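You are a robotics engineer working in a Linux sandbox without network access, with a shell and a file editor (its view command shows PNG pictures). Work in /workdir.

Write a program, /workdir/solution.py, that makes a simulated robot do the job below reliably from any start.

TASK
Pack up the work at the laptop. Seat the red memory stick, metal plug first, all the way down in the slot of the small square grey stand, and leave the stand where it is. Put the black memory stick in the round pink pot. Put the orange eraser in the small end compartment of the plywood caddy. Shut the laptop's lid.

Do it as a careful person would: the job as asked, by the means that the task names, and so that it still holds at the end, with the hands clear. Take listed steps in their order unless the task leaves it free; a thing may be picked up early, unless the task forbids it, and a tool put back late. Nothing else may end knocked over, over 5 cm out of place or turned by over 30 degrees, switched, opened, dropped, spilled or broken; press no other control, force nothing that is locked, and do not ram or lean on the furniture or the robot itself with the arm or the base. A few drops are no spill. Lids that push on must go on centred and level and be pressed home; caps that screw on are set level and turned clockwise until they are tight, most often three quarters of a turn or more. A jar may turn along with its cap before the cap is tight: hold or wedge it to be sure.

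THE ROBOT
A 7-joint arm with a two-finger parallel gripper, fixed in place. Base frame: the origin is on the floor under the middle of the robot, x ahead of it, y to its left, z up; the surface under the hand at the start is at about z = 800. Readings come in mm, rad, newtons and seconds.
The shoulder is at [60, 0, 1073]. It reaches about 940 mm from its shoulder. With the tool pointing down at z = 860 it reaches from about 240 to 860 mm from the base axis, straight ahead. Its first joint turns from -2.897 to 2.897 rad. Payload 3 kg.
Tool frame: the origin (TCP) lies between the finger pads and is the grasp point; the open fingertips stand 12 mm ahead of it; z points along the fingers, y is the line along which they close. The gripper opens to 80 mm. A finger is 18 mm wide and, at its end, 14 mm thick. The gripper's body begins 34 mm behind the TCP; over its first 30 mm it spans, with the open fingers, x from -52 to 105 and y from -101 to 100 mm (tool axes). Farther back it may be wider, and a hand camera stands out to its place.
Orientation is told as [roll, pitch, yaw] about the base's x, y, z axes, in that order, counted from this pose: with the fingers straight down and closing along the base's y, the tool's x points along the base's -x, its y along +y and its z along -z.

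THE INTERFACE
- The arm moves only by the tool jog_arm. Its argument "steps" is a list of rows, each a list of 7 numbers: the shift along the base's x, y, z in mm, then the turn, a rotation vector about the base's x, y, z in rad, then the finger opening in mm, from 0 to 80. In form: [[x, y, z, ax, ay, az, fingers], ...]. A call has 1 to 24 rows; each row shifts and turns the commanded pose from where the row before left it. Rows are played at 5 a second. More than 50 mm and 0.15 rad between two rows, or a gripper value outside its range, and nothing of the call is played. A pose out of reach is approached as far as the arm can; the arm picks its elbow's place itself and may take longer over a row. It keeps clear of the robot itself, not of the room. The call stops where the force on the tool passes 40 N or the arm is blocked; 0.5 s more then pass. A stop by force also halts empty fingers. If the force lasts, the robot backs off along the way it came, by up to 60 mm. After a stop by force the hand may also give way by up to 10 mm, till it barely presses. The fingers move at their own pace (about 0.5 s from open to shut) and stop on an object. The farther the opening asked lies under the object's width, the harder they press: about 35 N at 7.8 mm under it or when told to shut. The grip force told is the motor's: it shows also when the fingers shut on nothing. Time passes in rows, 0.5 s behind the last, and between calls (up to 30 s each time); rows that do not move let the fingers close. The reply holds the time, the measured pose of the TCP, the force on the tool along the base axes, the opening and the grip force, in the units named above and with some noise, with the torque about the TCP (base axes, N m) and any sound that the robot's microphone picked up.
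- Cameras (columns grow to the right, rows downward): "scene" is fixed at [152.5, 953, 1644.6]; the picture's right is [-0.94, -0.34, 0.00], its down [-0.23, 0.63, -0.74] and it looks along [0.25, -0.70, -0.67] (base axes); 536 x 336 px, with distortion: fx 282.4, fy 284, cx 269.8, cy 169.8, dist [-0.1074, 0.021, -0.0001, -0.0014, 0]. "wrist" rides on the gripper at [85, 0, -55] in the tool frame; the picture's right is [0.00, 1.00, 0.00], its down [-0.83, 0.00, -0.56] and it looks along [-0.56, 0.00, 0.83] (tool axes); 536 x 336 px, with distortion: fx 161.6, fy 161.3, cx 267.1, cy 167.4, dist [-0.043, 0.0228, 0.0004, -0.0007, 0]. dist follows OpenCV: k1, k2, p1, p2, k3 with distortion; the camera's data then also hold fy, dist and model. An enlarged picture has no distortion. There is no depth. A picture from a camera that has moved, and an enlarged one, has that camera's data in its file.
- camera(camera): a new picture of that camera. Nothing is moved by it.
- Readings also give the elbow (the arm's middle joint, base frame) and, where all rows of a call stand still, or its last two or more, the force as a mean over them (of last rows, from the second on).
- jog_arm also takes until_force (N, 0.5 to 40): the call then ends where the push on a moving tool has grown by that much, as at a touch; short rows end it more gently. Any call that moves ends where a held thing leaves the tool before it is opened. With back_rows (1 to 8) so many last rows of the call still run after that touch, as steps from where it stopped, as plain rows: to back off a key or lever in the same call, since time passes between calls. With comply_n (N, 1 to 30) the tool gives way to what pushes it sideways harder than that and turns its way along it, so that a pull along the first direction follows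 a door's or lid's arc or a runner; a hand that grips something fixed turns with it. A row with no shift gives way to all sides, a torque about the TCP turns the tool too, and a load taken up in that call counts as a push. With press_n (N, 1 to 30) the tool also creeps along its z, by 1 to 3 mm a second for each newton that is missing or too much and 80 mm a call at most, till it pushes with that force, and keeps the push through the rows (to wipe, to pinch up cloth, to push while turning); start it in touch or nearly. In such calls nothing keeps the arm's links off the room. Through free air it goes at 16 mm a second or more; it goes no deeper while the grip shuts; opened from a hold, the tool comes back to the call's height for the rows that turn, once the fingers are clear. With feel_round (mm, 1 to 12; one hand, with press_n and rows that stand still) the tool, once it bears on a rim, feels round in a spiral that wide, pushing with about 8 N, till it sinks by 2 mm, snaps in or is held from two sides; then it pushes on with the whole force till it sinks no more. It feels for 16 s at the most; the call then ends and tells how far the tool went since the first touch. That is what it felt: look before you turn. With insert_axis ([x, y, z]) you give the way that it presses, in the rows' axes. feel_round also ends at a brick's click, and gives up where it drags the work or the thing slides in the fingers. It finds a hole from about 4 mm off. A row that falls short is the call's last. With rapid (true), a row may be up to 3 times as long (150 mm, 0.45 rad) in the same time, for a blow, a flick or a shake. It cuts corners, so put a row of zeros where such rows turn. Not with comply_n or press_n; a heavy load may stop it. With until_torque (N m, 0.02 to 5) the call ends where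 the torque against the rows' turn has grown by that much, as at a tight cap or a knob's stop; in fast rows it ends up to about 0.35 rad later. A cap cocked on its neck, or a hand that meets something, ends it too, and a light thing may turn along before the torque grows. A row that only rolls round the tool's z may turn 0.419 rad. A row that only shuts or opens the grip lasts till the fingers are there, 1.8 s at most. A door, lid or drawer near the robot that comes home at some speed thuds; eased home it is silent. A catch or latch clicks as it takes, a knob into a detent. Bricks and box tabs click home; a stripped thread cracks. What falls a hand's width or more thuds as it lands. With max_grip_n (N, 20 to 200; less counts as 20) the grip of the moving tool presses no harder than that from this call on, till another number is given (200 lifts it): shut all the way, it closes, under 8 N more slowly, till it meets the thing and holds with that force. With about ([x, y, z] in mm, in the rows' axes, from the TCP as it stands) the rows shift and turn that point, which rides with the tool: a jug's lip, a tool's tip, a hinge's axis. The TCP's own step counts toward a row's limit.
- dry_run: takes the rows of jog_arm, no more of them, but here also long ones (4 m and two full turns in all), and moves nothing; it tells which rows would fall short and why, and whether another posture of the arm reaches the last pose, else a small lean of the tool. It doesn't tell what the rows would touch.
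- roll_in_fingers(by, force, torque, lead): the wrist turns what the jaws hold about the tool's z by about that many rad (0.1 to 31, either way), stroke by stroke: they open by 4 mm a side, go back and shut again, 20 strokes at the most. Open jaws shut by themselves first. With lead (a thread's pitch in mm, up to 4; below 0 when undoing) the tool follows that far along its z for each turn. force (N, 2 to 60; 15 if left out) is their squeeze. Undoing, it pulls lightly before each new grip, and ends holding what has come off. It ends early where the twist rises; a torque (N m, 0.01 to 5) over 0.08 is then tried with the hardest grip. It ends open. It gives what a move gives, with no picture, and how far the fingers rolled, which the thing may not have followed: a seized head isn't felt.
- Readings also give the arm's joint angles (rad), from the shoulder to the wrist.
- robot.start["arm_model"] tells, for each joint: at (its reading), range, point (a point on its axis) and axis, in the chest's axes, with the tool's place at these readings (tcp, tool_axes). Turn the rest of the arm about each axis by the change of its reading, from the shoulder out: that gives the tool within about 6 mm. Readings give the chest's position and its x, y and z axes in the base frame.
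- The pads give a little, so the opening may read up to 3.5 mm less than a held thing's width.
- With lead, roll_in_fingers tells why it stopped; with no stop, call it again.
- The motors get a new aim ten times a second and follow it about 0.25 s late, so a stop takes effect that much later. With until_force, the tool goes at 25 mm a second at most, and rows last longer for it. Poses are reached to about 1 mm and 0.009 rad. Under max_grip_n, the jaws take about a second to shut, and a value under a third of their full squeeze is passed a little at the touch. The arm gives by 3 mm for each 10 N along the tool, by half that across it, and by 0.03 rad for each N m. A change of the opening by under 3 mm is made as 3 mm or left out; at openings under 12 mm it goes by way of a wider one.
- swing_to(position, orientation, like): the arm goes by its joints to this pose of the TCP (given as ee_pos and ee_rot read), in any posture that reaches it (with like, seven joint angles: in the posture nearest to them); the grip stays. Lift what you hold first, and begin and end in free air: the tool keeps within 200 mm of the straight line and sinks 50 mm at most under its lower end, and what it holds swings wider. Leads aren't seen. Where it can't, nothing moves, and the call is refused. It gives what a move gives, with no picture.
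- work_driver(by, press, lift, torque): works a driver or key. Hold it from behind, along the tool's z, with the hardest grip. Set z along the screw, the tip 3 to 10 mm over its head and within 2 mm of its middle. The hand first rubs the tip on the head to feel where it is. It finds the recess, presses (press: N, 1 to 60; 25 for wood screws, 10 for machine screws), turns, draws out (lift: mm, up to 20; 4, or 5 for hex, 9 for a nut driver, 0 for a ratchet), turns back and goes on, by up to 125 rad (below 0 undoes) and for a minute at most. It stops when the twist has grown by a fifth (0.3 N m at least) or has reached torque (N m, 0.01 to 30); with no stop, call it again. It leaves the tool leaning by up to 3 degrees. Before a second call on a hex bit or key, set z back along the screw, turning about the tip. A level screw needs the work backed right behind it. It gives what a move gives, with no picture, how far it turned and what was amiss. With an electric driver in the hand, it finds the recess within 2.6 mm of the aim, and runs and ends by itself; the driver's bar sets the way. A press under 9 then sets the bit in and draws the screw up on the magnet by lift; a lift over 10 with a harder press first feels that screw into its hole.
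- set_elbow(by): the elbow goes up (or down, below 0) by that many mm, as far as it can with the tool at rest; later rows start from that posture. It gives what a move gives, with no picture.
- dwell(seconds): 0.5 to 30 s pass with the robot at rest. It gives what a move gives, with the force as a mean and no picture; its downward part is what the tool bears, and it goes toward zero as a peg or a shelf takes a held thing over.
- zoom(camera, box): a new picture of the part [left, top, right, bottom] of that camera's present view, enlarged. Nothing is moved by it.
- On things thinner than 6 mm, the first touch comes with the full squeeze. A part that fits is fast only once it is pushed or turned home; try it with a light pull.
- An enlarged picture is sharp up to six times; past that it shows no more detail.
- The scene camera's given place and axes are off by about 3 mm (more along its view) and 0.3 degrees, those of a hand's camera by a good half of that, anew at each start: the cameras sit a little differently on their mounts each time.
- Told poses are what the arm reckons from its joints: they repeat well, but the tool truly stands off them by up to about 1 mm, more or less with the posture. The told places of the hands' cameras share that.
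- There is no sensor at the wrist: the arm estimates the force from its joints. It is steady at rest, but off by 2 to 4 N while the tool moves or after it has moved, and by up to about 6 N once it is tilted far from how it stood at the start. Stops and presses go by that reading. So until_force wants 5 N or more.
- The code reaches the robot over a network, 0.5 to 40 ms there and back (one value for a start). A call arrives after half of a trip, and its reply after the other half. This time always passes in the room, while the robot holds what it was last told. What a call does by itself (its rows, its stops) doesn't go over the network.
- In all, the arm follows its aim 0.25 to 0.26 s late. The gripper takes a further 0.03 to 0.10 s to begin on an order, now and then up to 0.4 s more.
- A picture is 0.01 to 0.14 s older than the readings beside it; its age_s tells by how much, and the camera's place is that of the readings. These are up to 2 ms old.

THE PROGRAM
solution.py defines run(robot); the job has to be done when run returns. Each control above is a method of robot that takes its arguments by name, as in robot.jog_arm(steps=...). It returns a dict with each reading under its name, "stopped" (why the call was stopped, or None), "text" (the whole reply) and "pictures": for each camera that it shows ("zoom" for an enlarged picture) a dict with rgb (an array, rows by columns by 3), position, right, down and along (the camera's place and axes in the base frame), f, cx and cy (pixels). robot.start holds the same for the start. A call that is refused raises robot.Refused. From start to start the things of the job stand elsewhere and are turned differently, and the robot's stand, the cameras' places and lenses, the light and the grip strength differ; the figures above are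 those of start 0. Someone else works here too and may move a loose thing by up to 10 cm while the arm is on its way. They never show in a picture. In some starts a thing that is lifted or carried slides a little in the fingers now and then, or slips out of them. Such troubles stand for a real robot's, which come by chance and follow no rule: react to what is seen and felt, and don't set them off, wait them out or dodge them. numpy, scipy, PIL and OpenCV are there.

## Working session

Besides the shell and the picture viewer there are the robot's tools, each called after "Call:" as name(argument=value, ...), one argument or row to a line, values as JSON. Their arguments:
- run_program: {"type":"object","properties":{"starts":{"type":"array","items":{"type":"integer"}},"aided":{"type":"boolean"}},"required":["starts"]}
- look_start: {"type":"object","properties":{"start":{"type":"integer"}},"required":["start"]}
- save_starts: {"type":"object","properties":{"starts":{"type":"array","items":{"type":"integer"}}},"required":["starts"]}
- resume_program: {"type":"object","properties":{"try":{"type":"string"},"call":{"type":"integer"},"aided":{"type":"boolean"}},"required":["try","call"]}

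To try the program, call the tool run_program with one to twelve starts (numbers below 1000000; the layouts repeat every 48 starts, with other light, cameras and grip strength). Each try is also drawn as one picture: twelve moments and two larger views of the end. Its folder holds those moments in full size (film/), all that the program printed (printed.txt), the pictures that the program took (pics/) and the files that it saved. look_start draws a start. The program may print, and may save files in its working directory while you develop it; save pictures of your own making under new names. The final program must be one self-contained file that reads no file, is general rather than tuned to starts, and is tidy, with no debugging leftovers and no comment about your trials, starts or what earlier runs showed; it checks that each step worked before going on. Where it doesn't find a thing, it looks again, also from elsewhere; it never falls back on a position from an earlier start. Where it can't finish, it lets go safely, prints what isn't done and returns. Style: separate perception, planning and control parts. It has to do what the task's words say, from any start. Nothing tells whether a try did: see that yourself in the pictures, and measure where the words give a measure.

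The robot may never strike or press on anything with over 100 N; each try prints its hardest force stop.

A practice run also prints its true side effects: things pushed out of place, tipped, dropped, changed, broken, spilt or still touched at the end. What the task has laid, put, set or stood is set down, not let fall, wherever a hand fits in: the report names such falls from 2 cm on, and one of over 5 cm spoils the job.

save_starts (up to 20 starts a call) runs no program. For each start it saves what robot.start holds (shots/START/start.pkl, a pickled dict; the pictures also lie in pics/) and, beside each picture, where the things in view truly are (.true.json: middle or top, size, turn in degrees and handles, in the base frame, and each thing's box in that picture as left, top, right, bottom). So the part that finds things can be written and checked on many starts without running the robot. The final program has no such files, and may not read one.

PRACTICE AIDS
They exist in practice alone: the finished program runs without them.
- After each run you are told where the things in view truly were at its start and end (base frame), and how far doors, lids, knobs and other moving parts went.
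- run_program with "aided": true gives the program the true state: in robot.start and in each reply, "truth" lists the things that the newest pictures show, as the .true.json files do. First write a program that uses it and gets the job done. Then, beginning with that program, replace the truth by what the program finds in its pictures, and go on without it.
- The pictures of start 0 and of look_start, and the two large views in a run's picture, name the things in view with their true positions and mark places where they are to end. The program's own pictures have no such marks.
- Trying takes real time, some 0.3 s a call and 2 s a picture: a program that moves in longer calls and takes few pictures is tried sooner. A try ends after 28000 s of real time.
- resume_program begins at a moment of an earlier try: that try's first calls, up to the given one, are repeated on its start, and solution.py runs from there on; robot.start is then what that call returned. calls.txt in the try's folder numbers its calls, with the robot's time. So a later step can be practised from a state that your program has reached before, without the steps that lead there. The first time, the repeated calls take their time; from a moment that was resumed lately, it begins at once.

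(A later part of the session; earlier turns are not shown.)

```bash
cd /workdir && cat src/40_view.py src/41_fit.py src/42_room.py
```

```text
# ======================================================================================
# Perception: pictures
# ======================================================================================

def read_image(image, pixels):
    places = np.clip(pixels, -9, 9999).astype(np.float32).reshape(-1, pixels.shape[-2], 2)
    values = cv2.remap(np.asarray(image, np.float32), places, None, cv2.INTER_LINEAR)
    return values.reshape(pixels.shape[:-1] + image.shape[2:])


@dataclass
class Lens:
    focal: np.ndarray
    centre: np.ndarray
    distortion: tuple
    size: tuple

    @staticmethod
    def of(picture):
        rows, columns, _ = picture["rgb"].shape
        return Lens(np.array([picture["f"], picture.get("fy", picture["f"])], float),
                    np.array([picture["cx"], picture["cy"]], float),
                    tuple(picture.get("dist", (0, 0))[:2]), (columns, rows))

    def _stretch(self, slopes):
        k1, k2 = self.distortion
        r2 = np.minimum(dot(slopes, slopes), 6.0)[..., None]
        return 1 + k1 * r2 + k2 * r2 ** 2

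    def pixels(self, points):
        """Where points of the camera's frame show; far outside the picture for those behind it."""
        slopes = points[..., :2] / np.maximum(points[..., 2:], 1e-3)
        return self.centre + self.focal * slopes * self._stretch(slopes)

    def rays(self, pixels):
        slopes = seen = (np.asarray(pixels, float) - self.centre) / self.focal
        for _ in range(12 if any(self.distortion) else 0):
            slopes = seen / self._stretch(slopes)
        return np.concatenate([slopes, np.ones_like(slopes[..., :1])], -1)

    def all_pixels(self):
        return np.stack(np.meshgrid(*map(np.arange, self.size)), -1)

    def shows(self, pixels, margin=0):
        return ((pixels >= margin) & (pixels <= np.array(self.size) - 1 - margin)).all(-1)

    def window(self, point, radius):
        """The part of the picture to enlarge so that it shows this much round a point of the camera's frame."""
        around = self.pixels(point + radius * np.vstack([np.eye(3), -np.eye(3)]))
        size = np.array(self.size, float)
        extent = size * np.clip((np.ptp(around, axis=0) / size).max(), 1 / 6, 1)
        corner = np.clip(around.mean(0) - extent / 2, 0, size - extent)
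        return np.r_[corner, corner + extent]


def log_colours(rgb):
    """For each pixel its redness, blueness and lightness, as logarithms."""
    red, green, blue = np.moveaxis(np.log(cv2.GaussianBlur(rgb.astype(np.float32), (0, 0), 0.6) + 6), -1, 0)
    return np.stack([red - green, blue - green, (red + green + blue) / 3], -1)


def wood_colour(pictures):
    """The colour in which a camera shows the bench. Whatever its cast, wood and plain grey are the two commonest
    colours of a wide view, and they lie a fixed step apart."""
    colours, step = np.vstack([log_colours(picture["rgb"]).reshape(-1, 3) for picture in pictures]), 0.01
    lit, bins = colours[colours[:, 2] > LIT], np.arange(-1, 1, step)
    counts = ndimage.gaussian_filter(np.histogram2d(*lit[:, :2].T, bins)[0], 3)
    paired = counts * ndimage.shift(counts, np.divide(WOOD_FROM_GREY, step), order=0)
    hue = bins[list(np.unravel_index(paired.argmax(), paired.shape))] + step / 2
    return np.median(lit[norm(lit[:, :2] - hue) < 0.08], 0)


class View:
    """One picture with its camera. For the hand's camera, give the fingers' opening, the camera's offset
    and, unless the view is wide, the colour in which it shows the bench."""

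    def __init__(self, picture, opening=None, offset=(0, 0, 0), wood=None):
        self.rgb, self.usual_wood = picture["rgb"], wood_colour([picture]) if wood is None else wood
        self.lens = Lens.of(picture)
        axes = np.array([picture[k] for k in ("right", "down", "along")], float).T
        stated = Pose(np.array(picture["position"], float), Rotation.from_matrix(axes).as_matrix())
        self.tool, self.opening = stated @ CAMERA_IN_TOOL.inverse(), opening
        self.camera = stated.shifted(self.tool.R @ offset)

    def pixels(self, points):
        return self.lens.pixels(self.camera.local(points))

    def shows(self, points, margin=0):
        return self.lens.shows(self.pixels(points), margin)

    def on_level(self, pixels, height):
        """The points at this height that these pixels show."""
        rays = self.lens.rays(pixels) @ self.camera.R.T
        return self.camera.p + rays * ((height - self.camera.p[2]) / np.minimum(rays[..., 2], -0.02))[..., None]

    def scale(self, point):
        """Pixels for each mm at this point."""
        return self.lens.focal[0] / max(self.camera.local(point)[2], 1.0)

    def sample(self, image, points):
        """The values of an image of this view's size where these points show; 0 where they don't."""
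        return read_image(image, self.pixels(points))

    def fill(self, *point_sets):
        """The pixels within the outline of each convex set of points."""
        mask = np.zeros(self.rgb.shape[:2], np.uint8)
        for points in point_sets:
            cv2.fillConvexPoly(mask, cv2.convexHull(np.clip(self.pixels(points), -3000, 3000).astype(np.int32)), 1)
        return mask > 0

    @cached_property
    def unblocked(self):
        """The pixels that don't show the hand."""
        if self.opening is None:
            return np.ones(self.rgb.shape[:2], bool)
        parts = [((-10.5, 10.5), (-1.5, 16), (-9, 13)), ((-11.5, 11.5), (6, 24), (-22, -7)),
                 ((-12, 12), (9, 29), (-36, -18))]
        corners = [np.stack(grid(x, side * (self.opening / 2 + np.array(y)), z), -1) for x, y, z in parts for side in (1, -1)]
        fingers = self.fill(*map(self.tool.place, corners))
        rays = self.lens.rays(self.lens.all_pixels()) @ CAMERA_IN_TOOL.R.T
        palm = PALM_EDGE - CAMERA_IN_TOOL.p[::2]
        return ~fingers & (rays[..., 0] * palm[1] > rays[..., 2] * palm[0])

    @cached_property
    def tint(self):
        """The colours of the pixels, counted from that of the bench's wood in this picture."""
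        colours = log_colours(self.rgb)
        lit, wood = colours[::2, ::2][colours[::2, ::2, 2] > LIT], self.usual_wood
        for radius in (0.15, 0.12, 0.1, 0.08, 0.08):
            alike = lit[norm(lit[:, :2] - wood[:2]) < radius]
            if len(alike) > 400:
                wood = np.median(alike, 0)
        return (colours - wood).astype(np.float32)

    def coloured(self, colour):
        return COLOURS[colour](*np.moveaxis(self.tint, -1, 0)) & self.unblocked

    @cached_property
    def bare_wood(self):
        """Wood, without the thin seams between other colours that only look like it."""
        return ndimage.binary_opening(self.coloured("wood"), np.ones((4, 4)))

    @cached_property
    def contrast(self):
        """How sharply the colour changes at each pixel, from 0 to 1."""
        slopes = np.array(np.gradient(self.tint * TINT_WEIGHTS, axis=(0, 1)))
        return np.minimum(np.sqrt((slopes ** 2).sum((0, 3))) / 0.12, 1) * self.unblocked


LIT, WOOD_FROM_GREY, TINT_WEIGHTS = 3.7, (0.16, -0.29), np.array([2.0, 2.0, 1.0], np.float32)
COLOURS = {
    "wood": lambda red, blue, light: (np.abs(red) < 0.13) & (np.abs(blue) < 0.15) & (light > -0.9),
    "plywood": lambda red, blue, light: (np.abs(red - 0.05) < 0.17) & (blue < -0.22) & (light > -1.7),
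    "grey": lambda red, blue, light: (np.abs(red + 0.2) < 0.15) & (np.abs(blue - 0.33) < 0.18) & (light > -0.75),
    "wall": lambda red, blue, light: (np.abs(red + 0.25) < 0.22) & (np.abs(blue - 0.38) < 0.26) & (light > -0.6),
    "dull": lambda red, blue, light: (np.abs(red + 0.2) < 0.25) & (np.abs(blue - 0.33) < 0.3),
    "dark": lambda red, blue, light: light < -0.85,
    "black": lambda red, blue, light: (light < -1.0) & (red < 0.1) & (blue > -0.05),
    "red": lambda red, blue, light: (red > 0.42) & (blue > -0.2) & (blue < 0.35 + 0.1 * red),
    "orange": lambda red, blue, light: (red > 0.22) & (blue < -0.15) & (light > -1.0),
    "pink": lambda red, blue, light: (red > 0.15) & (blue > 0.35),
}


# ======================================================================================
# Perception: fitting models to pictures
# ======================================================================================

DIRECTIONS = level(np.arange(36) * np.pi / 18)[:, :2]


@dataclass
class Silhouette:
    """A patch of one colour, told by how far it reaches in each direction of the picture."""
    view: View
    middle: np.ndarray
    reach: np.ndarray
    cut_off: np.ndarray     # the directions in which the hand or the picture's edge may hide its end

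    def misfit(self, points, radius):
        """By how many mm the outline of spheres round these points passes the patch in each direction."""
        reach = (self.view.pixels(points) @ DIRECTIONS.T).max(0)
        excess = (reach - self.reach) / self.view.scale(points.mean(0)) + radius
        return np.where(self.cut_off, np.minimum(excess, 0.1 * excess), excess)

    def fit(self, points, radius, attitude, height, yaws, tolerance):
        """The best place and yaw for a convex body in this attitude at this height, and its misfit in mm."""
        def pose(values):
            return Pose(np.r_[values[:2], height], turn_z(values[2]) @ attitude)

        def residuals(values):
            return np.r_[self.misfit(pose(values).place(points), radius + values[3]), values[3]]

        lift = attitude[2] @ points.mean(0)
        guesses = [np.r_[self.view.on_level(self.middle, height + lift)[:2], yaw, 0] for yaw in yaws]
        best = least_squares(residuals, min(guesses, key=lambda values: np.abs(residuals(values)).sum()),
                             loss="soft_l1", f_scale=tolerance / 2, x_scale=[1, 1, 0.05, 1], max_nfev=30)
        return pose(best.x), np.abs(best.fun).mean()


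def disc(diameter):
    return cv2.getStructuringElement(cv2.MORPH_ELLIPSE, (2 * int(diameter / 2) + 1,) * 2)


def silhouettes(view, mask, point, within, grain, least_area, gap=1.0):
    """The patches of a mask near a point, the nearest first. Gaps are bridged and details finer than the grain
    are dropped; all sizes are in mm."""
    scale = min(view.scale(point), 12.0)
    rim = 1 + int(gap * scale)
    bridged = cv2.morphologyEx(np.pad(mask.astype(np.uint8), rim), cv2.MORPH_CLOSE, disc(gap * scale))[rim:-rim, rim:-rim]
    solid = cv2.morphologyEx(ndimage.binary_fill_holes(bridged).astype(np.uint8), cv2.MORPH_OPEN, disc(grain * scale))
    _, labels, stats, middles = cv2.connectedComponentsWithStats(solid)
    away = norm(middles - view.pixels(point)) / scale
    open_view = ndimage.binary_erosion(view.unblocked, iterations=2 + int(grain * scale / 2))
    for k in np.argsort(away):
        if k > 0 and away[k] < within and stats[k, cv2.CC_STAT_AREA] > least_area * scale ** 2:
            pixels = np.argwhere(labels == k)[:, ::-1]
            reaches = pixels @ DIRECTIONS.T
            hidden = ~open_view[pixels[:, 1], pixels[:, 0]]
            cut_off = (reaches[hidden] > reaches.max(0) - scale * grain).any(0)
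            yield Silhouette(view, middles[k], reaches.max(0) + 0.5, cut_off)


def match_pattern(views, pattern, middle, reach, yaws, cell):
    """The level pose near a point at which a pattern fits best, and its score. Each patch of the pattern is
    (name of a colour or "contrast", weight, (x from, x to), (y from, y to))."""
    images = {name: [view.contrast if name == "contrast" else view.coloured(name) for view in views]
              for name in {patch[0] for patch in pattern}}
    steps, border = int(reach / cell), int(np.abs([patch[2:] for patch in pattern]).max() / cell) + 2
    axis = cell * np.arange(-steps - border, steps + border + 1)
    local = np.stack(np.meshgrid(axis, axis, [0.0], indexing="ij"), -1)[:, :, 0]
    inner, best = np.arange(border, border + 2 * steps + 1), (None, -np.inf)
    for yaw in yaws:
        frame = Pose(middle, turn_z(yaw))
        pixels = [view.pixels(frame.place(local)) for view in views]
        seen = np.maximum(sum(read_image(view.unblocked, p) for view, p in zip(views, pixels)), 1)
        sums = {name: cv2.integral(sum(map(read_image, layers, pixels)) / seen) for name, layers in images.items()}
        score = 0
        for name, weight, *spans in pattern:
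            (x0, x1), (y0, y1) = np.rint(np.array(spans) / cell).astype(int) + [0, 1]
            strips = sums[name][inner + x1] - sums[name][inner + x0]
            score = score + weight * (strips[:, inner + y1] - strips[:, inner + y0]) / ((x1 - x0) * (y1 - y0))
        if score.max() > best[1]:
            best = Pose(frame.place(local[border:-border, border:-border][score == score.max()][0]), frame.R), score.max()
    return best


def fit_edges(view, edges_of, values, slack, widths, usable):
    """Adjusts values so that the straight edges (N, 2, 3) that they give lie on edges of the picture, which are
    sought within each of the widths (pixels) in turn. Also tells what share of the edges in sight was found."""
    shares, start = np.linspace(0.12, 0.88, 12)[:, None, None], np.array(values, float)
    usable = ndimage.binary_erosion(usable, iterations=2)

    def along_edges(values, ahead=0.0):
        edges = edges_of(values)
        return view.pixels(edges[:, 0] + (shares + ahead) * (edges[:, 1] - edges[:, 0])).reshape(-1, 2)

    for width in widths:
        pixels = along_edges(values)
        along = unit(along_edges(values, 0.01) - pixels)
        across, offsets = along[:, ::-1] * [1, -1], np.arange(-width - 1, width + 1.1, 0.5)
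        probes = pixels[:, None] + offsets[:, None] * across[:, None]
        colours = sum(read_image(view.tint, probes + k * along[:, None]) for k in (-2, 0, 2)) / 3
        blend = np.exp(colours[..., 2:])
        blend = np.concatenate([colours[..., :2] * blend * 2, blend], -1) / blend.mean(1, keepdims=True)
        change = norm(blend[:, 2:] - blend[:, :-2]) * (read_image(usable, probes[:, 1:-1]) > 0.99)
        peak = (change * np.exp(-0.5 * (offsets[1:-1] / width) ** 2)).argmax(1)
        around = change * (np.abs(offsets[1:-1] - offsets[1:-1][peak, None]) <= 1.5)
        weights = np.maximum(around - 0.5 * around.max(1, keepdims=True), 0) + 1e-9
        targets = pixels + (weights @ offsets[1:-1] / weights.sum(1))[:, None] * across
        in_sight = read_image(usable, pixels[None])[0] > 0.99
        found = in_sight & (around.max(1) > 0.04)

        def residuals(values):
            return np.r_[dot(along_edges(values) - targets, across)[found], (values - start) / slack]

        result = least_squares(residuals, values, loss="cauchy", f_scale=0.4 + width / 8, x_scale=slack, max_nfev=25)
        values = result.x
    return values, (np.abs(result.fun[:found.sum()]) < 1.5).sum() / max(in_sight.sum(), len(found) / 3)


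def rectangle_edges(x_span, y_span, z):
    corners = np.array([(x_span[i], y_span[j], z) for i, j in ((0, 0), (1, 0), (1, 1), (0, 1))], float)
    return np.stack([corners, np.roll(corners, -1, 0)], 1)


def camera_offset(view):
    """How far the hand's camera sits from its stated place, in the tool's axes. It is told by the corner
    on each fingertip where the dark pad meets the white finger."""
    ys, zs = PAD_CORNER[0] + np.arange(-9, 9, 0.1), PAD_CORNER[1] + np.arange(-12, 9, 0.1)
    y, z = np.meshgrid(view.opening / 2 + ys, zs, indexing="ij")
    stated, seen = [], []
    for side in (1, -1):
        face = view.sample(view.rgb.mean(-1), view.tool.place(np.stack([0 * y + FINGER_HALF_WIDTH, side * y, z], -1)))
        step = ndimage.gaussian_filter(face, (8, 2), order=(1, 0))
        profile = step[:, 20:80].mean(1) / (60 + np.roll(face[:, 20:80].mean(1), 15))
        k = profile.argmax()
        k += step[max(k - 15, 0):k + 16, 20:80].mean(1).argmax() - min(k, 15)
        past_tip = np.flatnonzero(step[k, 50:] < 0.5 * np.median(step[k, 20:80]))
        if not len(past_tip):
            return np.zeros(3)
        stated.append([FINGER_HALF_WIDTH, side * (view.opening / 2 + PAD_CORNER[0]), PAD_CORNER[1]])
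        seen.append([FINGER_HALF_WIDTH, side * y[k, 0], zs[50 + past_tip[0]]])
    targets = view.pixels(view.tool.place(seen))
    offset = least_squares(lambda shift: (view.pixels(view.tool.place(stated - shift)) - targets).ravel(), np.zeros(3)).x
    return offset if norm(offset) < 7 else np.zeros(3)


# ======================================================================================
# Perception: the bench, its clutter and the wall
# ======================================================================================

MAP_CELL = 4.0
MAP_AXIS = np.arange(-1200, 1200, MAP_CELL)
MAP_POINTS = np.stack(np.meshgrid(MAP_AXIS, MAP_AXIS, [TABLE], indexing="ij"), -1)[:, :, 0]


def wood_borders(view):
    """Points where the bench's wood ends at something grey, and the heading from the wood to the grey."""
    wood, grey = (cv2.GaussianBlur(view.sample(mask, MAP_POINTS), (0, 0), 2.5)
                  for mask in (view.bare_wood, view.coloured("grey")))
    slope = np.stack(np.gradient(grey - wood), -1)
    border = (np.abs(grey - wood) < 0.3) & (grey + wood > 0.7) & (norm(slope) > 0.08)
    outward = unit(slope[border])
    to_middle = -((grey - wood)[border] / norm(slope[border]))[:, None] * outward
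    return MAP_POINTS[border][:, :2] + MAP_CELL * to_middle, heading(outward)


def border_lengths(points, headings, angle, offsets):
    """How much border faces this way at each of these distances from the base."""
    facing = np.abs(wrap(headings - angle)) < rad(14)
    counts, _ = np.histogram(points[facing] @ level(angle)[:2], len(offsets), (offsets[0], offsets[-1]))
    return ndimage.uniform_filter1d(counts.astype(float), 3)


def find_bench(views):
    """The bench's frame, from its front edge and from the farthest long border beyond it, which is the wall's."""
    points, headings = map(np.concatenate, zip(*map(wood_borders, views)))
    angles, near, far = rad(np.arange(0.0, 360.0)), np.arange(-480, -80, 5.0), np.arange(650, 1200, 5.0)
    front = np.array([border_lengths(points, headings, a + np.pi, near) for a in angles])
    k, j = np.unravel_index(front.argmax(), front.shape)
    back = np.max([border_lengths(points, headings, angles[k] + a, far) for a in rad([-1, 0, 1])], 0)
    if front.max() < 10 or back.max() < 5:
        return None
    lines = np.array([-near[j], far[np.flatnonzero(back > 0.5 * back.max())[-1]], angles[k]])
    parallel = np.abs(wrap(headings - angles[k], np.pi)) < rad(14)
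    points, side = points[parallel], (np.cos(headings - angles[k])[parallel] > 0).astype(int)
    for width in (12, 5):
        lines = least_squares(lambda v: points @ level(v[2])[:2] - v[side], lines, loss="arctan", f_scale=width,
                              x_scale=[1, 1, 0.002]).x
    return Pose(lines[1] * level(lines[2]) + TABLE * UP, turn_z(lines[2]))


def background(view, scene):
    """The pixels that show bare bench, bare wall, or a thing whose outline is known."""
    known = [Box(box.pose, box.half + 8).corners() for box in scene.obstacles(without=["bench"])]
    past_bench = scene.poses["bench"].local(view.on_level(view.lens.all_pixels(), TABLE))[..., 0]
    bare_wall = ndimage.binary_erosion(view.coloured("wall")) & (past_bench > -15)
    return (view.bare_wood & (past_bench < 25) | bare_wall | view.fill(*known)) & view.unblocked


def shown_in_any(views, masks, points):
    return np.any([view.sample(mask, points) > 0.5 for view, mask in zip(views, masks)], 0)


def distance_to(cells):
    return MAP_CELL * np.minimum(cv2.distanceTransform((~cells).astype(np.uint8), cv2.DIST_L2, 5), len(cells))


def wider_than(cells, width):
    """The parts of a map's patches that are at least this wide."""
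    return cells & (distance_to(distance_to(~cells) > width / 2) < 0.75 * width)


def map_bench(views, scene):
    """A floor plan. Wide dull patches are flat sheets and what else lies about is low, but for bulky things
    and those that line the wall: they count as tall as far up as they hide the background."""
    behind = [background(view, scene) for view in views]
    from_wall = -scene.poses["bench"].local(MAP_POINTS)[..., 0]
    bare = shown_in_any(views, [view.bare_wood for view in views], MAP_POINTS)
    dull = shown_in_any(views, [view.coloured("dull") for view in views], MAP_POINTS) & ~bare
    sheets = wider_than(ndimage.binary_fill_holes(dull), 130)
    standing = ~shown_in_any(views, behind, MAP_POINTS) & (from_wall > 0) & (from_wall < np.percentile(from_wall[bare], 98))
    kinds = [(wider_than(standing & ~sheets, 24), 40)]
    for height, top, width, depth in ((40, 110, 8, 230), (130, 280, 16, 230), (280, 600, 160, np.inf)):
        standing &= ~shown_in_any(views, behind, MAP_POINTS + height * UP)
        kinds.append((wider_than(standing & (from_wall < depth), width), top))
    return FloorPlan(MAP_POINTS[0, 0, :2], MAP_CELL, distance_to(wider_than(~bare, 8)),
                     [(distance_to(cells), TABLE + top) for cells, top in kinds])


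def map_wall(views, scene):
    """Boxes round all that hangs on the wall, and before the parts of it that no view shows."""
    bench, behind, boxes = scene.poses["bench"], [background(view, scene) for view in views], []
    along = np.arange(-1000, 1000, MAP_CELL)
    for low, high, top, depth in WALL_BANDS:
        heights = np.arange(low, high, MAP_CELL)
        points = bench.place(np.stack(np.meshgrid([0.0], along, heights, indexing="ij"), -1)[0])
        covered = wider_than(~shown_in_any(views, behind, points), 8)
        stretches, _ = ndimage.label(ndimage.maximum_filter1d(covered.any(1), 7))
        for (span,) in ndimage.find_objects(stretches):
            rows = heights[covered[span].any(0)]
            boxes.append(Box.spanning(bench, (-depth, along[span][0] + 8, rows[0]),
                                      (0, along[span][-1] - 8, min(rows[-1] + MAP_CELL, top) if top == high else top)))
    return boxes
```

```bash
cd /workdir && cat src/43_things.py
```

```text
# ======================================================================================
# Perception: the things
# ======================================================================================

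# For each loose thing its colour, the height at which it is sought, and the sides of a square that this
# colour fills and of one that it leaves nearly empty.
SPOT_MARKS = {"red stick": ("red", 5, 12, 50), "black stick": ("black", 5, 12, 50), "eraser": ("orange", 9, 16, 60),
              "pot": ("pink", 25, 32, 110), "stand": ("grey", 12, 32, 72), "caddy": ("plywood", 45, 110, 380)}
# For each colour the finest detail, the least area and the widest gap of a patch.
PATCH_SIZES = {"red": (1.5, 60, 1), "black": (2.5, 60, 1), "orange": (2.5, 60, 1), "pink": (2, 400, 6),
               "plywood": (9, 9000, 44)}
HALF_TURN_OF_YAWS = np.arange(12) * np.pi / 12


def likely_spots(views, name, bench, count=3):
    """Points on the bench where these views show a patch that could be the named thing, the likeliest first.
    Of two like patches the one nearer to the robot is the likelier."""
    colour, height, inner, outer = SPOT_MARKS[name]
    points, scores, colours = MAP_POINTS + height * UP, [], []
    from_wall, distance = -bench.local(points)[..., 0], norm(points - SHOULDER)
    on_bench = ((from_wall > 0) & (from_wall < BENCH_DEPTH)).astype(np.float32)

    def share(cells, side):
        return ndimage.uniform_filter(cells, 2 * int(side / MAP_CELL / 2) + 1)

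    def ring(cells):
        return 1.4 ** 2 * share(cells, 1.4 * outer) - share(cells, outer)

    bench_around = np.maximum(ring(on_bench), 0.3)
    for view in views:
        pixels = view.pixels(points)
        own, wood = (read_image(mask, pixels) * on_bench for mask in (view.coloured(colour), view.bare_wood))
        filled, stands_alone = share(own, inner), ring(0.5 * wood - own) / bench_around
        scores.append((filled + stands_alone + 0.2 * share(own, 1.6 * inner)) * (filled > 0.35))
        colours.append(own)
    scores, spots = np.array(scores) * (distance < 1100) - 0.3 * (distance / 1000) ** 2, []
    while len(spots) < count and scores.max() > 0.5:
        k, i, j = np.unravel_index(scores.argmax(), scores.shape)
        close = norm(points - points[i, j]) < outer / 2
        spots.append(np.average(points[close], 0, colours[k][close]))
        scores[:, close | (norm(points - spots[-1]) < outer / 2)] = 0
    return spots


def patches(view, colour, near, within):
    """The silhouettes of one colour near a point; black ones without the shadows round them."""
    mask = view.coloured(colour)
    first = next(silhouettes(view, mask, near, within, 4.0, 60), None) if colour == "black" else None
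    if first:
        core = view.fill(view.on_level(first.middle, near[2]) + 5 * np.vstack([np.eye(3), -np.eye(3)])) & mask
        if core.any():
            _, blue, light = np.median(view.tint[core], 0)
            mask &= (view.tint[..., 2] < 0.72 * light) & (view.tint[..., 1] > 0.55 * blue)
    return silhouettes(view, mask, near, within, *PATCH_SIZES[colour])


def coloured_outline(name):
    """Points of the thing's own frame that span its coloured part, and the radius that goes round them."""
    if name == "pot":
        return np.vstack([radius * level(np.arange(32) * np.pi / 16) + height * UP for radius, height in POT_PROFILE]), 0.0
    if name == "caddy":
        corners = np.stack(grid([-1, 1], [-1, 1], [1]), -1)
        within_dark_rim = (*np.subtract(CADDY_HALF, CADDY_WALL), CADDY_HEIGHT)
        return np.vstack([corners * (*CADDY_HALF, 0), corners * within_dark_rim]), 0.0
    shape = SHAPES[name]
    return np.stack(grid(*[[-1, 1]] * 3), -1) * (np.array(shape.half) - shape.rounding), shape.rounding


def is_still_at(view, name, pose):
    """Whether the picture shows a loose thing where it is thought to be."""
    if name == "stand":
        seen = fit_stand(view, pose, view.unblocked & ~view.coloured("red"))
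        return seen is not None and pose.gap(seen)[0] < 4 and pose.gap(seen)[1] < rad(4)
    if name == "caddy":
        return caddy_shift(view, pose) < 9
    points, radius = coloured_outline(name)
    points, slack = pose.place(points), 2.2 if name == "pot" else 3.0
    found = patches(view, SPOT_MARKS[name][0], points.mean(0), 30 + np.ptp(points, axis=0).max() / 2)
    return any(np.abs(patch.misfit(points, radius)).mean() < slack for patch in found)


def find_loose(view, name, near, within, scene):
    """The pose of a loose thing that lies within so many mm of a point, or None."""
    if name in SHAPES:
        return find_carried(view, SHAPES[name], near, within, scene)
    return {"pot": find_pot, "caddy": find_caddy, "stand": find_stand}[name](view, near, within)


# ----- the sticks and the eraser -----

def end_evidence(view, shape, pose):
    """How clearly something sticks out of the coloured part at its +x end, and how clearly it has a plug's holes."""
    up, side = (2, 1) if abs(pose.R[2, 2]) > 0.7 else (1, 2)
    top = np.eye(3)[up] * np.sign(pose.R[2, up]) * shape.tip[up - 1]

    def colours(xs, offsets):
        x, offset = grid(xs, offsets)
        points = pose.place(top + x[:, None] * [1, 0, 0] + offset[:, None] * np.eye(3)[side])
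        return view.sample(view.tint * TINT_WEIGHTS, points).reshape(len(xs), len(offsets), 3)

    half = shape.tip[side - 1]
    xs = np.r_[np.linspace(shape.half[0] + 3, shape.half[0] + 4, 2), np.linspace(shape.ends[1] - 3, shape.ends[1] - 1.5, 4)]
    on, beside = np.median(colours(xs, np.linspace(-0.5, 0.5, 5) * half), 1), colours(xs, [-half - 6, half + 6])
    evidence = np.median(np.minimum(norm(on[:, None] - beside).min(1), 1))
    if shape is not ERASER and up == 2:
        light = colours(shape.ends[1] - HOLE_FROM_TIP + np.arange(-1.5, 1.6, 0.5), [-HOLE_APART / 2, 0, HOLE_APART / 2])[..., 2]
        evidence += np.clip((light[:, 1] - light[:, ::2].max(1)).max(), 0, 0.6)
    return evidence


def find_carried(view, shape, near, within, scene):
    """The pose of a stick or the eraser that rests within so many mm of a point, or None."""
    rests = [(FLAT, shape.half[2], 0.0), (ON_EDGE, shape.half[1], 0.1)]
    if shape is not ERASER:
        rests.append((PLUG_DOWN, shape.ends[1], 0.1))
    for patch in patches(view, shape.colour, near, within):
        fits = []
        for top in scene.support_heights(view.on_level(patch.middle, TABLE + 12)):
            for attitude, height, doubt in rests:
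                pose, misfit = patch.fit(*coloured_outline(shape.name), attitude, top + height, HALF_TURN_OF_YAWS, 0.6)
                fits.append((misfit + doubt + 0.1 * (top > TABLE), pose))
        misfit, pose = min(fits, key=lambda fit: fit[0])
        if misfit > 0.7 + 0.6 / view.scale(pose.p) or patch.cut_off.mean() > 0.5:
            continue
        if is_upright(pose):
            return pose
        either_way = [pose, Pose(pose.p, turn_z(np.pi) @ pose.R)]
        evidence = [end_evidence(view, shape, way) for way in either_way]
        if max(evidence) > 0.15:
            return either_way[np.argmax(evidence)]
    return None


# ----- the pot and the caddy -----

def find_pot(view, near, within):
    for patch in patches(view, "pink", near, within):
        pose, misfit = patch.fit(*coloured_outline("pot"), FLAT, TABLE, [0.0], 2.0)
        if misfit < 2.0 and patch.cut_off.mean() < 0.5:
            return pose
    return None


def find_caddy(view, near, within):
    """The caddy's pose. The black lead that stands beside the small end compartment tells its ends apart."""
    for patch in patches(view, "plywood", near, within):
        pose, misfit = patch.fit(*coloured_outline("caddy"), FLAT, TABLE, HALF_TURN_OF_YAWS, 3.0)
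        if misfit > 4.5 or patch.cut_off.mean() > 0.45:
            continue
        either_way = [pose, pose @ Pose.flat(0, 0, 0, np.pi)]
        angle, aside = grid(np.linspace(0.35, np.pi - 0.35, 15), np.linspace(-8, 8, 9))
        arch = np.c_[69 + aside, 54 * np.cos(angle), CADDY_HEIGHT + 54 * np.sin(angle)]
        darkness = [view.sample(view.coloured("black"), way.place(arch)).reshape(15, 9).max(1).mean() for way in either_way]
        return either_way[np.argmax(darkness)]
    return None


def caddy_shift(view, caddy):
    """How far the caddy has to be shifted to cover most plywood and least bench and wall; it may be partly out of view."""
    coarse = np.s_[::4, ::4]
    evidence = (view.coloured("plywood") - 0.7 * (view.coloured("wood") | view.coloured("wall")))[coarse]
    rays = view.lens.rays(view.lens.all_pixels()[coarse]) @ view.camera.R.T @ caddy.R
    bounds = np.array([(*np.negative(CADDY_HALF), 0), (*CADDY_HALF, CADDY_HEIGHT)]) - caddy.local(view.camera.p)

    def score(shift):
        enters, leaves = np.sort((bounds + shift)[:, None, None] / rays, 0)
        return evidence[np.maximum(enters.max(-1), 0) < leaves.min(-1)].sum() - 0.2 * norm(shift)

    steps = [0, -5, 5, -12, 12, -25, 25, -50, 50, -80, 80]
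    return norm(max(np.stack(grid(steps, steps, [0]), -1), key=score))


def area_through(view, opening, mask):
    """How many square mm of a mask show through an opening."""
    return (view.fill(opening) & mask).sum() / view.scale(opening.mean(0)) ** 2


def stick_in_pot(view, pot):
    """An empty pot is pink all through; a stick in it shows as black and bare metal."""
    mouth = pot.place(POT_MOUTH * level(np.arange(16) * np.pi / 8) + POT_HEIGHT * UP)
    return area_through(view, mouth, view.coloured("dull")) > 15


def eraser_in_caddy(view, caddy):
    """The eraser shows by its orange sleeve or, standing on end, by its white rubber alone."""
    (x0, y0), (x1, y1) = COMPARTMENT
    mouth = caddy.place(rectangle_edges((x0, x1), (y0, y1), CADDY_HEIGHT)[:, 0])
    return area_through(view, mouth, view.coloured("orange") | view.coloured("wall")) > 50


# ----- the stand -----

def seen_block_edges(frame, x_span, y_span, height, camera):
    """The edges that outline a block whose top lies in this frame: those of its foot on the sides that show."""
    edges = rectangle_edges(x_span, y_span, 0)
    outward = np.cross(edges[:, 1] - edges[:, 0], UP)
    edges[dot(outward, frame.local(camera) - edges[:, 0]) > 0, :, 2] = -height
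    return edges


def fit_stand(view, guess, usable, free_height=False):
    """The stand's pose, refined on those of its edges that lie in usable pixels, or None."""
    (x, y), (slot_x, slot_y) = STAND_HALF, SLOT_HALF
    edges = np.vstack([seen_block_edges(guess, (-x, x), (-y, y), STAND_HEIGHT, view.camera.p),
                       rectangle_edges((-slot_x, slot_x), (-slot_y, slot_y), 0)])
    values, share = fit_edges(view, lambda values: Pose.flat(*values).place(edges), np.r_[guess.p, guess.yaw],
                              np.array([10, 10, 5 if free_height else 0.01, 0.3]),
                              np.maximum(view.scale(guess.p) * np.array([2.5, 1.2, 0.5]), 2), usable)
    return Pose.flat(*values) if share > 0.65 else None


def find_stand(view, near, within):
    return find_plugged_stand(view, near, within) or find_empty_stand(view, near, within)


def find_empty_stand(view, near, within):
    """An even grey square with sharp edges and a dark middle."""
    x, y = STAND_HALF
    pattern = [("grey", 1.0, (2 - x, x - 2), (2 - y, y - 2)), ("contrast", -1.5, (4 - x, x - 4), (4 - y, y - 4)),
               ("dark", 1.0, (-5, 5), (-1, 1)), ("dark", -1.0, (-12, 12), (-9, 9))]
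    for sign in (1, -1):
        pattern += [("contrast", 0.3, (sign * x, sign * x), (-y, y)), ("contrast", 0.3, (-x, x), (sign * y, sign * y))]
    top = np.r_[near[:2], TABLE + STAND_HEIGHT]
    guess, score = match_pattern([view], pattern, top, within, np.arange(30) * np.pi / 30, 1.0)
    return fit_stand(view, guess, view.unblocked) if score > 1.7 else None


def beside_stick(view, stick):
    """The pixels that show neither the hand nor the red stick in about this pose."""
    tip = np.stack(grid([0, RED_STICK.ends[1] + 0.3], [-7.2, 7.2], [-2.6, 2.6]), -1)
    body = np.stack(grid([RED_STICK.ends[0], RED_STICK.half[0]], [-9.5, 9.5], [-5, 5]), -1)
    return view.unblocked & ~view.fill(stick.place(tip), stick.place(body))


def find_plugged_stand(view, near, within):
    """The stand under the red stick, if that stands in its slot, however deep."""
    seated_height = seated_stick(Pose.flat(0, 0, TABLE + STAND_HEIGHT, 0)).p[2]
    for patch in patches(view, "red", np.r_[near[:2], seated_height], within):
        for proud in (0, 5, 10):
            stick, misfit = patch.fit(*coloured_outline(RED_STICK.name), PLUG_DOWN, seated_height + proud, HALF_TURN_OF_YAWS, 0.6)
            guess = Pose.flat(*stick.p[:2], TABLE + STAND_HEIGHT, heading(stick.R[:, 1]))
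            stand = fit_stand(view, guess, beside_stick(view, stick)) if misfit < 1.5 else None
            if stand:
                return stand
    return None


def find_plug(view, tip):
    """Where the tip of a downward plug is, told by its two holes, or None. Its height and its direction are
    those of the pose expected, whose x lies along the plug's width."""
    holes_at = tip.R @ [0, np.sign(tip.local(view.camera.p)[1]) * RED_STICK.tip[1], HOLE_FROM_TIP]
    x, z = np.meshgrid(*[np.arange(-10, 10.01, 0.1)] * 2, indexing="ij")
    face = tip.place(np.stack([x, 0 * x, z], -1)) + holes_at
    light = view.sample(np.log(view.rgb.mean(-1) + 10), face)
    square = ndimage.uniform_filter(light, 13)
    darker = np.min([np.roll(square, (i, j), (0, 1)) for i, j in ((19, 0), (-19, 0), (0, 20), (0, -20))], 0) - square
    apart = int(10 * HOLE_APART)
    pair = np.minimum(darker[:-apart], darker[apart:])[20:-20, 25:-25]
    if pair.max() < 0.12:
        return None
    first, holes = np.add(np.unravel_index(pair.argmax(), pair.shape), (20, 25)), []
    for i, j in (first, first + (apart, 0)):
        part = np.s_[i - 17:i + 18, j - 17:j + 18]
        weights = np.maximum(square[i, j] + 0.6 * darker[i, j] - light[part], 0)
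        holes.append(weights.ravel() @ face[part].reshape(-1, 3) / weights.sum())
    return view.on_level(view.pixels(np.mean(holes, 0)), tip.p[2] + HOLE_FROM_TIP) - holes_at


def sight_plug(view, stand, in_tool):
    """For a held stick whose plug rests on the stand: the stand's pose and that of the plug's tip, or None."""
    stick = view.tool @ in_tool
    stick = stick.shifted((stand.p - stick.place([RED_STICK.ends[1], 0, 0])) * UP)
    stand = fit_stand(view, stand, beside_stick(view, stick), free_height=True)
    if stand is None:
        return None
    tip = Pose.flat(*stick.place([RED_STICK.ends[1], 0, 0])[:2], stand.p[2], heading(stick.R[:, 1]))
    seen = find_plug(view, tip)
    return stand, tip if seen is None else Pose(seen, tip.R)


def plug_depth(view, stand):
    """How deep the plug of a red stick that stands over the slot reaches into it, told by the lower end of
    its body; None if none stands there. The camera has to face the stick's broad side."""
    stand = fit_stand(view, stand, beside_stick(view, seated_stick(stand).shifted(5 * UP)), free_height=True)
    if stand is None:
        return None
    heights = np.arange(-2, 45, 0.1)
    x, z = np.meshgrid([-6.6, -6.1, -5.6, 5.6, 6.1, 6.6], heights)
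    face = stand.place(np.stack([x, 0 * x + 3.3 * np.sign(stand.local(view.camera.p)[1]), z], -1))
    red, hidden = (view.sample(mask, face).mean(1) > 0.4 for mask in (view.coloured("red"), ~view.unblocked))
    foot = heights[red.argmax()]
    upper_end = (heights > foot + 25) & (heights < foot + 29)
    return PLUG_LENGTH - foot if red.any() and (red | hidden)[upper_end].any() else None


# ----- the laptop -----

def spot_laptop(views, bench):
    """The open laptop, roughly: a grey palm rest before a dark keyboard, on wood. None if it doesn't show."""
    y, front = LAPTOP_HALF_WIDTH, -LAPTOP_DEPTH
    pattern = [("grey", 1.0, (front + 5, front + 85), (10 - y, y - 10)), ("black", 1.0, (front + 105, -25), (25 - y, y - 25)),
               ("wood", 0.5, (front - 35, front - 10), (-y, y)), ("wood", 0.25, (front, -60), (y + 10, y + 30)),
               ("wood", 0.25, (front, -60), (-y - 30, -y - 10))]
    middle = bench.place([-350, 0, HINGE_HEIGHT])
    pose, score = match_pattern(views, pattern, middle, 800, bench.yaw + rad(np.arange(-45, 46, 5)), 10.0)
    return pose if score > 2.2 else None


def fit_laptop(view, guess):
    """The laptop's pose, refined on the edges of its base, or None."""
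    edges = seen_block_edges(guess.shifted(-2 * UP), (-LAPTOP_DEPTH, 0), LAPTOP_SIDES,
                             HINGE_HEIGHT - 2, view.camera.p)[[0, 2, 3]] - 2 * UP

    def pose(values):
        return Pose.flat(*values[:2], guess.p[2], values[2])

    values, share = fit_edges(view, lambda values: pose(values).place(edges), np.r_[guess.p[:2], guess.yaw],
                              np.array([30, 30, 0.2]), np.maximum(view.scale(guess.p) * np.array([20, 10, 5, 3]), 2),
                              view.unblocked)
    return pose(values) if share > 0.5 else None


def find_lid_angle(view, laptop):
    """The angle at which the lid's side towards the camera fits best: the dark screen, which may mirror light,
    or the back, which is grey all over."""
    edges_seen, shares = cv2.GaussianBlur(view.contrast, (0, 0), 1.0), np.linspace(0.05, 0.95, 12)
    screen, back = view.coloured("dark"), np.where(view.coloured("grey") | ~view.unblocked, 1.0, -2.0)

    def score(angle):
        lid = lid_frame(laptop, angle)
        colour, (length, half_width, z) = (screen, SCREEN) if lid.local(view.camera.p)[2] > 0 else (
            back, (LAPTOP_DEPTH, LAPTOP_HALF_WIDTH, -LID_BACK))
        edges = rectangle_edges((20, length), (-half_width, half_width), z)[:3]
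        outline = lid.place(edges[:, 0] + shares[:, None, None] * (edges[:, 1] - edges[:, 0]))
        face = lid.place(np.stack(grid(shares * length, (2 * shares - 1) * half_width, [z]), -1))
        return view.sample(edges_seen, outline).mean() + view.sample(colour, face).mean()

    return max(rad(np.arange(0, 131.0)), key=score)
```

```bash
cd /workdir && sed -n 1,340p src/50_plan.py
```

```text
# ======================================================================================
# Planning
# ======================================================================================

RANDOM = np.random.default_rng(0)


class Setback(Exception):
    """Something has happened that calls for a fresh look."""


class NoWay(Setback):
    """A step can't be planned or carried out as things stand."""


class NotFound(NoWay):
    """A thing doesn't show anywhere."""


@dataclass
class Load:
    """A thing in the hand: its shape, its pose in the tool's frame, and its width between the jaws."""
    shape: Shape
    in_tool: Pose
    width: float

    def spheres(self):
        outline = self.shape.outline()
        return np.c_[self.in_tool.place(outline[:, :3]), outline[:, 3]]


@dataclass
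class Reach:
    """A pose for the tool, the straight way into it, and the posture in which that way begins."""
    tool: Pose
    way_out: np.ndarray
    joints: np.ndarray
    cost: float
    clearance: float
    index: int

    @property
    def entry(self):
        return self.tool.shifted(self.way_out)


def shortfall(value, wanted):
    """0 where the value is at least what is wanted, rising to 1 where it is 0."""
    return (np.maximum(wanted - value, 0) / wanted) ** 2


def finger_corners(opening):
    x, y, side = grid([-FINGER_HALF_WIDTH, FINGER_HALF_WIDTH], [0, 14], [-1, 1])
    return np.c_[x, side * (opening / 2 + y), np.full(len(x), FINGER_TIP)]


class Space:
    """Clearances and postures of the arm among the things of a scene."""
    LAST_JOINT_VALUES = np.arange(JOINT_LOW[6] + 0.02, JOINT_HIGH[6], 0.035)

    def __init__(self, scene, opening, load=None, without=(), horizon=55.0):
        self.plan, self.barred, self.horizon = scene.plan, scene.barred, horizon
        self.boxes = scene.obstacles(without)
        self.fingers = finger_spheres(opening)
        self.carried = load.spheres() if load else np.zeros((0, 4))

    def from_boxes(self, centres, radii):
        """Least distance, up to the horizon, of each set of spheres (N, K, 3) from the things."""
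        least = np.full(len(centres), self.horizon)
        middle = centres.mean(0)
        sweep = norm(centres - middle).max(0) + radii + self.horizon
        for box in self.boxes:
            close = box.distance(middle) < sweep
            if close.any():
                least = np.minimum(least, (box.distance(centres[:, close]) - radii[close]).min(-1))
        return least

    def _from_clutter(self, centres, radii, layer, top):
        beside = self.plan.read(layer, centres)
        return (np.hypot(beside, np.maximum(centres[..., 2] - top, 0)) - radii).min(-1)

    def _solid_clearance(self, centres, radii):
        least = np.minimum(self.from_boxes(centres, radii), (centres[..., 2] - radii).min(-1) - TABLE)
        for layer in self.plan.layers[1:] if self.plan else ():
            least = np.minimum(least, self._from_clutter(centres, radii, *layer))
        return np.minimum(least, self_clearance(centres, radii))

    def _arm_clearance(self, joints):
        spheres = arm_spheres(joints)
        return np.minimum(self._solid_clearance(*spheres), shoulder_clearance(joints, *spheres))

    def hand_clearance(self, tools):
        """Least distance of the hand and its load from things; only fingers and load may near the table."""
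        body = self._solid_clearance(tools.place(HAND_SPHERES[:, :3]), HAND_SPHERES[:, 3])
        tip = np.vstack([self.fingers, self.carried])
        return np.minimum(body, self.from_boxes(tools.place(tip[:, :3]), tip[:, 3]))

    def clutter_cost(self, tools):
        """The height of low clutter is only roughly known, so a hand close over it is second best."""
        if not self.plan:
            return 0.0
        gap = self._from_clutter(tools.place(HAND_SPHERES[:, :3]), HAND_SPHERES[:, 3], *self.plan.layers[0])
        return 3 * np.minimum(shortfall(gap, 10), 4)

    def clearance(self, joints):
        """Least distance of the whole arm, with fingers and load, from everything."""
        tools, _ = arm_frames(joints)
        hand = np.vstack([HAND_SPHERES, self.fingers, self.carried])
        centres = tools.place(hand[:, :3])
        least = np.minimum.reduce([self._solid_clearance(centres, hand[:, 3]), self._arm_clearance(joints),
                                   shoulder_clearance(joints, centres, hand[:, 3])])
        if self.plan:
            least = np.minimum(least, self._from_clutter(centres, hand[:, 3], *self.plan.layers[0]))
        return least

    def _is_barred(self, joints):
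        return (np.abs(joints[..., None, :] - np.reshape(self.barred, (-1, 7))).max(-1) < 0.2).any(-1)

    def posture_cost(self, joints):
        _, frames = arm_frames(joints)
        margin = np.minimum(joints - JOINT_LOW, JOINT_HIGH - joints)
        margin[..., 3] = np.minimum(2.5 * (JOINT_HIGH[3] - joints[..., 3]), 0.8 * (joints[..., 3] - 0.5))
        gap = self._arm_clearance(joints)
        elbow_low = np.maximum(SHOULDER[2] + 80 - frames["elbow"][..., 2], 0) / 40
        wrist_wrung = (joints[..., 5] < 0.15) & (np.abs(joints[..., 4]) > 1.0)
        ruled_out = (gap < 6) | (margin.min(-1) < 0.08) | wrist_wrung | self._is_barred(joints)
        return (5 * shortfall(margin, 0.3).sum(-1) + 8 * shortfall(gap, 35) + np.where(ruled_out, np.inf, 0)
                + 2 * frames["elbow_axis"][..., 2] ** 2 + elbow_low + 0.25 * joints[..., 2] ** 2
                + 0.1 * joints[..., 4] ** 2 + 1.5 * np.minimum(shortfall(joints[..., 5], 0.3), 1.5))

    def best_postures(self, tools, near, pull=0.1, last_joint=None):
        """For each pose the posture of least cost, and that cost, which is infinite where there is none."""
        options = postures(tools, self.LAST_JOINT_VALUES if last_joint is None else last_joint)
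        costs = np.full(options.shape[:2], np.inf)
        real = ~np.isnan(options[..., 0])
        if real.any():
            costs[real] = self.posture_cost(options[real])
            away = np.abs(options - np.reshape(near, (-1, 1, 7))).sum(-1)
            costs[real] += pull * away[real]
        rows, best = np.arange(len(costs)), costs.argmin(1)
        return options[rows, best], costs[rows, best]

    def follow(self, tools, joints):
        """The postures in which the arm gets to these poses by a short move from the given postures."""
        joints = np.reshape(joints, (-1, 7))
        found, costs = self.best_postures(tools, joints, 3.0, joints[:, 6:] + np.linspace(-0.45, 0.45, 37))
        moved = np.abs(found - joints)
        smooth = np.isfinite(costs) & (np.nan_to_num(moved, nan=9).max(-1) < 1.0)
        return found, np.where(smooth, costs - 3.0 * np.nan_to_num(moved).sum(-1), np.inf)

    def _entry_postures(self, tools, ways_out, near, pull):
        """The postures in which to begin the ways into these poses, and their costs. Each is the best at one end
        of its way that also does for the other end."""
        at_goal, goal_cost = self.best_postures(tools, near, pull)
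        if not ways_out.any():
            return at_goal, 1.3 * goal_cost
        before, cost_before = self.follow(tools.shifted(ways_out), np.nan_to_num(at_goal))
        at_entry, entry_cost = self.best_postures(tools.shifted(ways_out), near, pull)
        _, cost_after = self.follow(tools, np.nan_to_num(at_entry))
        costs = 0.65 * np.array([goal_cost + cost_before, entry_cost + cost_after])
        return np.where((costs[0] < costs[1])[:, None], before, at_entry), costs.min(0)

    def choose(self, tools, ways_out, costs, near, wanted=12.0, least=2.0, pull=0.1, limit=400):
        """The best of many candidate poses, each with its straight way out and its own cost."""
        ways_out = np.broadcast_to(ways_out, tools.p.shape)
        costs = np.broadcast_to(costs, len(tools.p)) + np.where(within_reach(tools), 0, np.inf)
        gap = np.full(len(costs), np.inf)
        for share in np.linspace(0, 1, 1 + int(np.ceil(norm(ways_out).max() / 12))):
            alive = np.flatnonzero(np.isfinite(costs) & (gap >= least))
            if len(alive):
                gap[alive] = np.minimum(gap[alive], self.hand_clearance(tools[alive].shifted(share * ways_out[alive])))
        alive = np.flatnonzero(np.isfinite(costs) & (gap >= least))
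        if not len(alive):
            raise NoWay("the hand has no room")
        so_far = costs[alive] + 10 * shortfall(gap[alive], wanted) + self.clutter_cost(tools[alive])
        order, best = np.argsort(so_far)[:limit], None
        for begin in range(0, len(order), 20):
            batch = order[begin:begin + 20]
            if best and so_far[batch[0]] >= best.cost:
                break
            index = alive[batch]
            at_entry, posture_costs = self._entry_postures(tools[index], ways_out[index], near, pull)
            total = so_far[batch] + posture_costs
            k = total.argmin()
            if np.isfinite(total[k]) and (best is None or total[k] < best.cost):
                best = Reach(tools[index[k]], ways_out[index[k]], at_entry[k], total[k], gap[index[k]], index[k])
        if best is None:
            raise NoWay("the arm can't reach it")
        return best

    def _retreats(self, joints):
        """Postures on straight ways from a posture into free air: up, towards the robot, and back along the tool."""
        tool, _ = arm_frames(joints)
        inward = -level(heading(tool.p - SHOULDER))
        ways = unit(np.array([UP, UP + inward, 0.3 * UP + inward, 0.3 * UP - tool.R[:, 2]]))
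        found, last = [], np.tile(joints, (len(ways), 1))
        for distance in (35, 80, 140, 210):
            last, costs = self.follow(Pose(tool.p + distance * ways, np.tile(tool.R, (len(ways), 1, 1))), last)
            last, ways = last[np.isfinite(costs)], ways[np.isfinite(costs)]
            found += list(last)
            if not len(ways):
                break
        return found

    def _transit_clearance(self, joints):
        """As clearance, but the bench counts as much nearer, for loose things on it may have been moved."""
        tip = np.vstack([self.fingers, self.carried])
        lowest = arm_frames(joints)[0].place(tip[:, :3])[..., 2].min(-1)
        return np.minimum(self.clearance(joints), (lowest - TABLE) / 3.5)

    def route(self, start, goal):
        """Postures through which the arm swings clear of things, by a wide margin if it can."""
        for wanted in (25.0, 14.0, 8.0):
            way = self._search_route(start, goal, wanted)
            if way:
                return way
        raise NoWay("there is no clear way for the arm")

    def _search_route(self, start, goal, wanted):
        """The shortest way over a lazily tested roadmap, or None."""
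        ends = np.array([start, goal])
        places, gaps = arm_frames(ends)[0].p, self._transit_clearance(ends)

        def are_clear(joints):
            """Near the route's ends less distance is due."""
            from_ends = norm(arm_frames(joints)[0].p[:, None] - places)
            due = np.minimum(wanted, (gaps - 0.3 * np.abs(gaps) - 0.5 + 0.1 * from_ends).min(1))
            return (self._transit_clearance(joints) >= due) & ~(self._is_barred(joints) & (from_ends[:, 0] > 60))

        def is_open(a, b):
            joints = a + np.linspace(0, 1, 3 + int(np.abs(b - a).max() / 0.03))[:, None] * (b - a)
            return are_clear(joints[1::6]).all() and are_clear(joints).all()

        if is_open(start, goal):
            return [goal]
        nodes, tested = np.array([start, goal] + self._retreats(start) + self._retreats(goal)), {}
        for spread in (0.15, 0.25, 0.4, 0.6):
            a, b = nodes[RANDOM.integers(len(nodes), size=(2, 70))]
            more = a + RANDOM.random((70, 1)) * (b - a) + RANDOM.normal(0, spread, (70, 7))
            more = np.clip(more, JOINT_LOW + 0.1, JOINT_HIGH - 0.1)
            nodes = np.vstack([nodes, more[are_clear(more)][:30]])
            way = shortest_way(nodes, is_open, tested)
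            if way:
                return way
        return None


def shortest_way(nodes, is_open, tested, patience=250):
    """The nodes on the shortest way from node 0 to node 1, testing only the legs that it would take."""
    lengths = 0.3 + norm((nodes[:, None] - nodes) * [1.5, 1.5, 1, 1, 0.6, 0.6, 0.4])
    for _ in range(patience):
        for (a, b), is_clear in tested.items():
            if not is_clear:
                lengths[a, b] = lengths[b, a] = np.inf
        _, before = dijkstra(lengths, indices=1, return_predecessors=True)
        if before[0] < 0:
            return None
        way = [0]
        while way[-1] != 1:
            way.append(before[way[-1]])
        for leg in map(frozenset, zip(way, way[1:])):
            if leg not in tested:
                tested[leg] = is_open(*nodes[list(leg)])
            if not tested[leg]:
                break
        else:
            return list(nodes[way[1:]])
    return None


def in_short_legs(way, longest=0.9):
    """The postures after the first on a way, so close together that the arm keeps to the straight legs."""
    for start, end in zip(way, way[1:]):
        yield from np.linspace(start, end, 1 + int(np.ceil(np.abs(end - start).max() / longest)))[1:]


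def within_reach(tools):
    """A quick test: can the wrist lie near enough to the shoulder, and not too near?"""
    z = tools.R[..., 2]
    span = tools.p - TOOL_LENGTH * z - SHOULDER
    along = dot(span, z)
    across = norm(span - along[..., None] * z)
    return (np.hypot(along, across - WRIST_OFFSET) < 716) & (np.hypot(along, across + WRIST_OFFSET) > 215)


# ----- looking -----

def plan_look(space, outline, distances, slants, headings, near):
    """A pose from which the hand's camera looks down on all these points with nothing in between: along one of
    these headings and, if it can, at the slant that comes first."""
    target, yaws, pitches = outline.mean(0), np.arange(16) * np.pi / 8, rad([0, 14, 28])
    yaw, pitch, distance, k, along = grid(yaws, pitches, distances, range(len(slants)), headings)
    R, lean = turn_z(yaw) @ turn_y(pitch) @ TOOL_DOWN, rad(slants)[k]
    back = -level(along) * np.sin(lean)[:, None] + np.cos(lean)[:, None] * UP
    cameras = target + distance[:, None] * back
    seen = (outline - cameras[:, None]) @ R @ CAMERA_IN_TOOL.R
    right, down = np.moveaxis(seen[..., :2] / np.maximum(seen[..., 2:], 1), -1, 0)
    in_hand = CAMERA_IN_TOOL.local(space.carried[:, :3])
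    lowest = np.min(in_hand[:, 1] / in_hand[:, 2], initial=0.2)
    outside = np.max([np.abs(right) - 0.95, -0.97 - down, down - lowest, 0 * down], (0, 2))
    costs = 1.25 * k + 0.02 * (distance - min(distances)) + 0.5 * pitch + 40 * outside
    costs[(outside > 0.3) | ((lean == 0) & (along != headings[0]))] = np.inf
    alive, points = np.isfinite(costs), np.vstack([target, outline])
    lines = points + np.linspace(0.3, 1, 12)[:, None, None, None] * (cameras[alive, None] - points)
    hidden = np.zeros(lines.shape[1:3], bool)
    for box in space.boxes:
        hidden |= (box.distance(lines) < 10).any(0)
    costs[alive] += 8 * hidden.mean(1) + 20 * hidden[:, 0]
    return space.choose(Pose(cameras - R @ CAMERA_IN_TOOL.p, R), np.zeros(3), costs, near, wanted=35, least=15,
                        pull=0.5, limit=160)


def plan_survey(space, azimuth, near, pitch=0.0):
    """A pose high over the bench from which the hand's camera takes in the part that lies this way;
    with a pitch, the wall behind it."""
    aside, radius, height = grid(rad([0, -15, 15, -30, 30]), [360, 400, 320], [1150, 1200])
    R = turn_z(azimuth) @ turn_y(-pitch) @ TOOL_DOWN
    places = SHOULDER * [1, 1, 0] + radius[:, None] * level(azimuth + aside) + height[:, None] * UP
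    tools = Pose(places + TOOL_LENGTH * (R[:, 2] + UP), np.broadcast_to(R, (len(places), 3, 3)))
    costs = 6 * np.abs(aside) + np.abs(radius - 360) / 20 + (height - 1150) / 50
    return space.choose(tools, np.zeros(3), costs, near, wanted=50, least=30, pull=0.5)


# ----- picking up -----

@dataclass
class Grasps:
    """Candidate grasps of one thing: its pose, the tool's poses, a cost for each, and the width gripped."""
    thing: Pose
    tools: Pose
    costs: np.ndarray
    width: float

    def load(self, shape, index):
        return Load(shape, self.tools[index].inverse() @ self.thing, self.width)


def lying_grasps(shape, pose, tilts, pointing=(1, -1), forward=0.0, costs=0.0):
```

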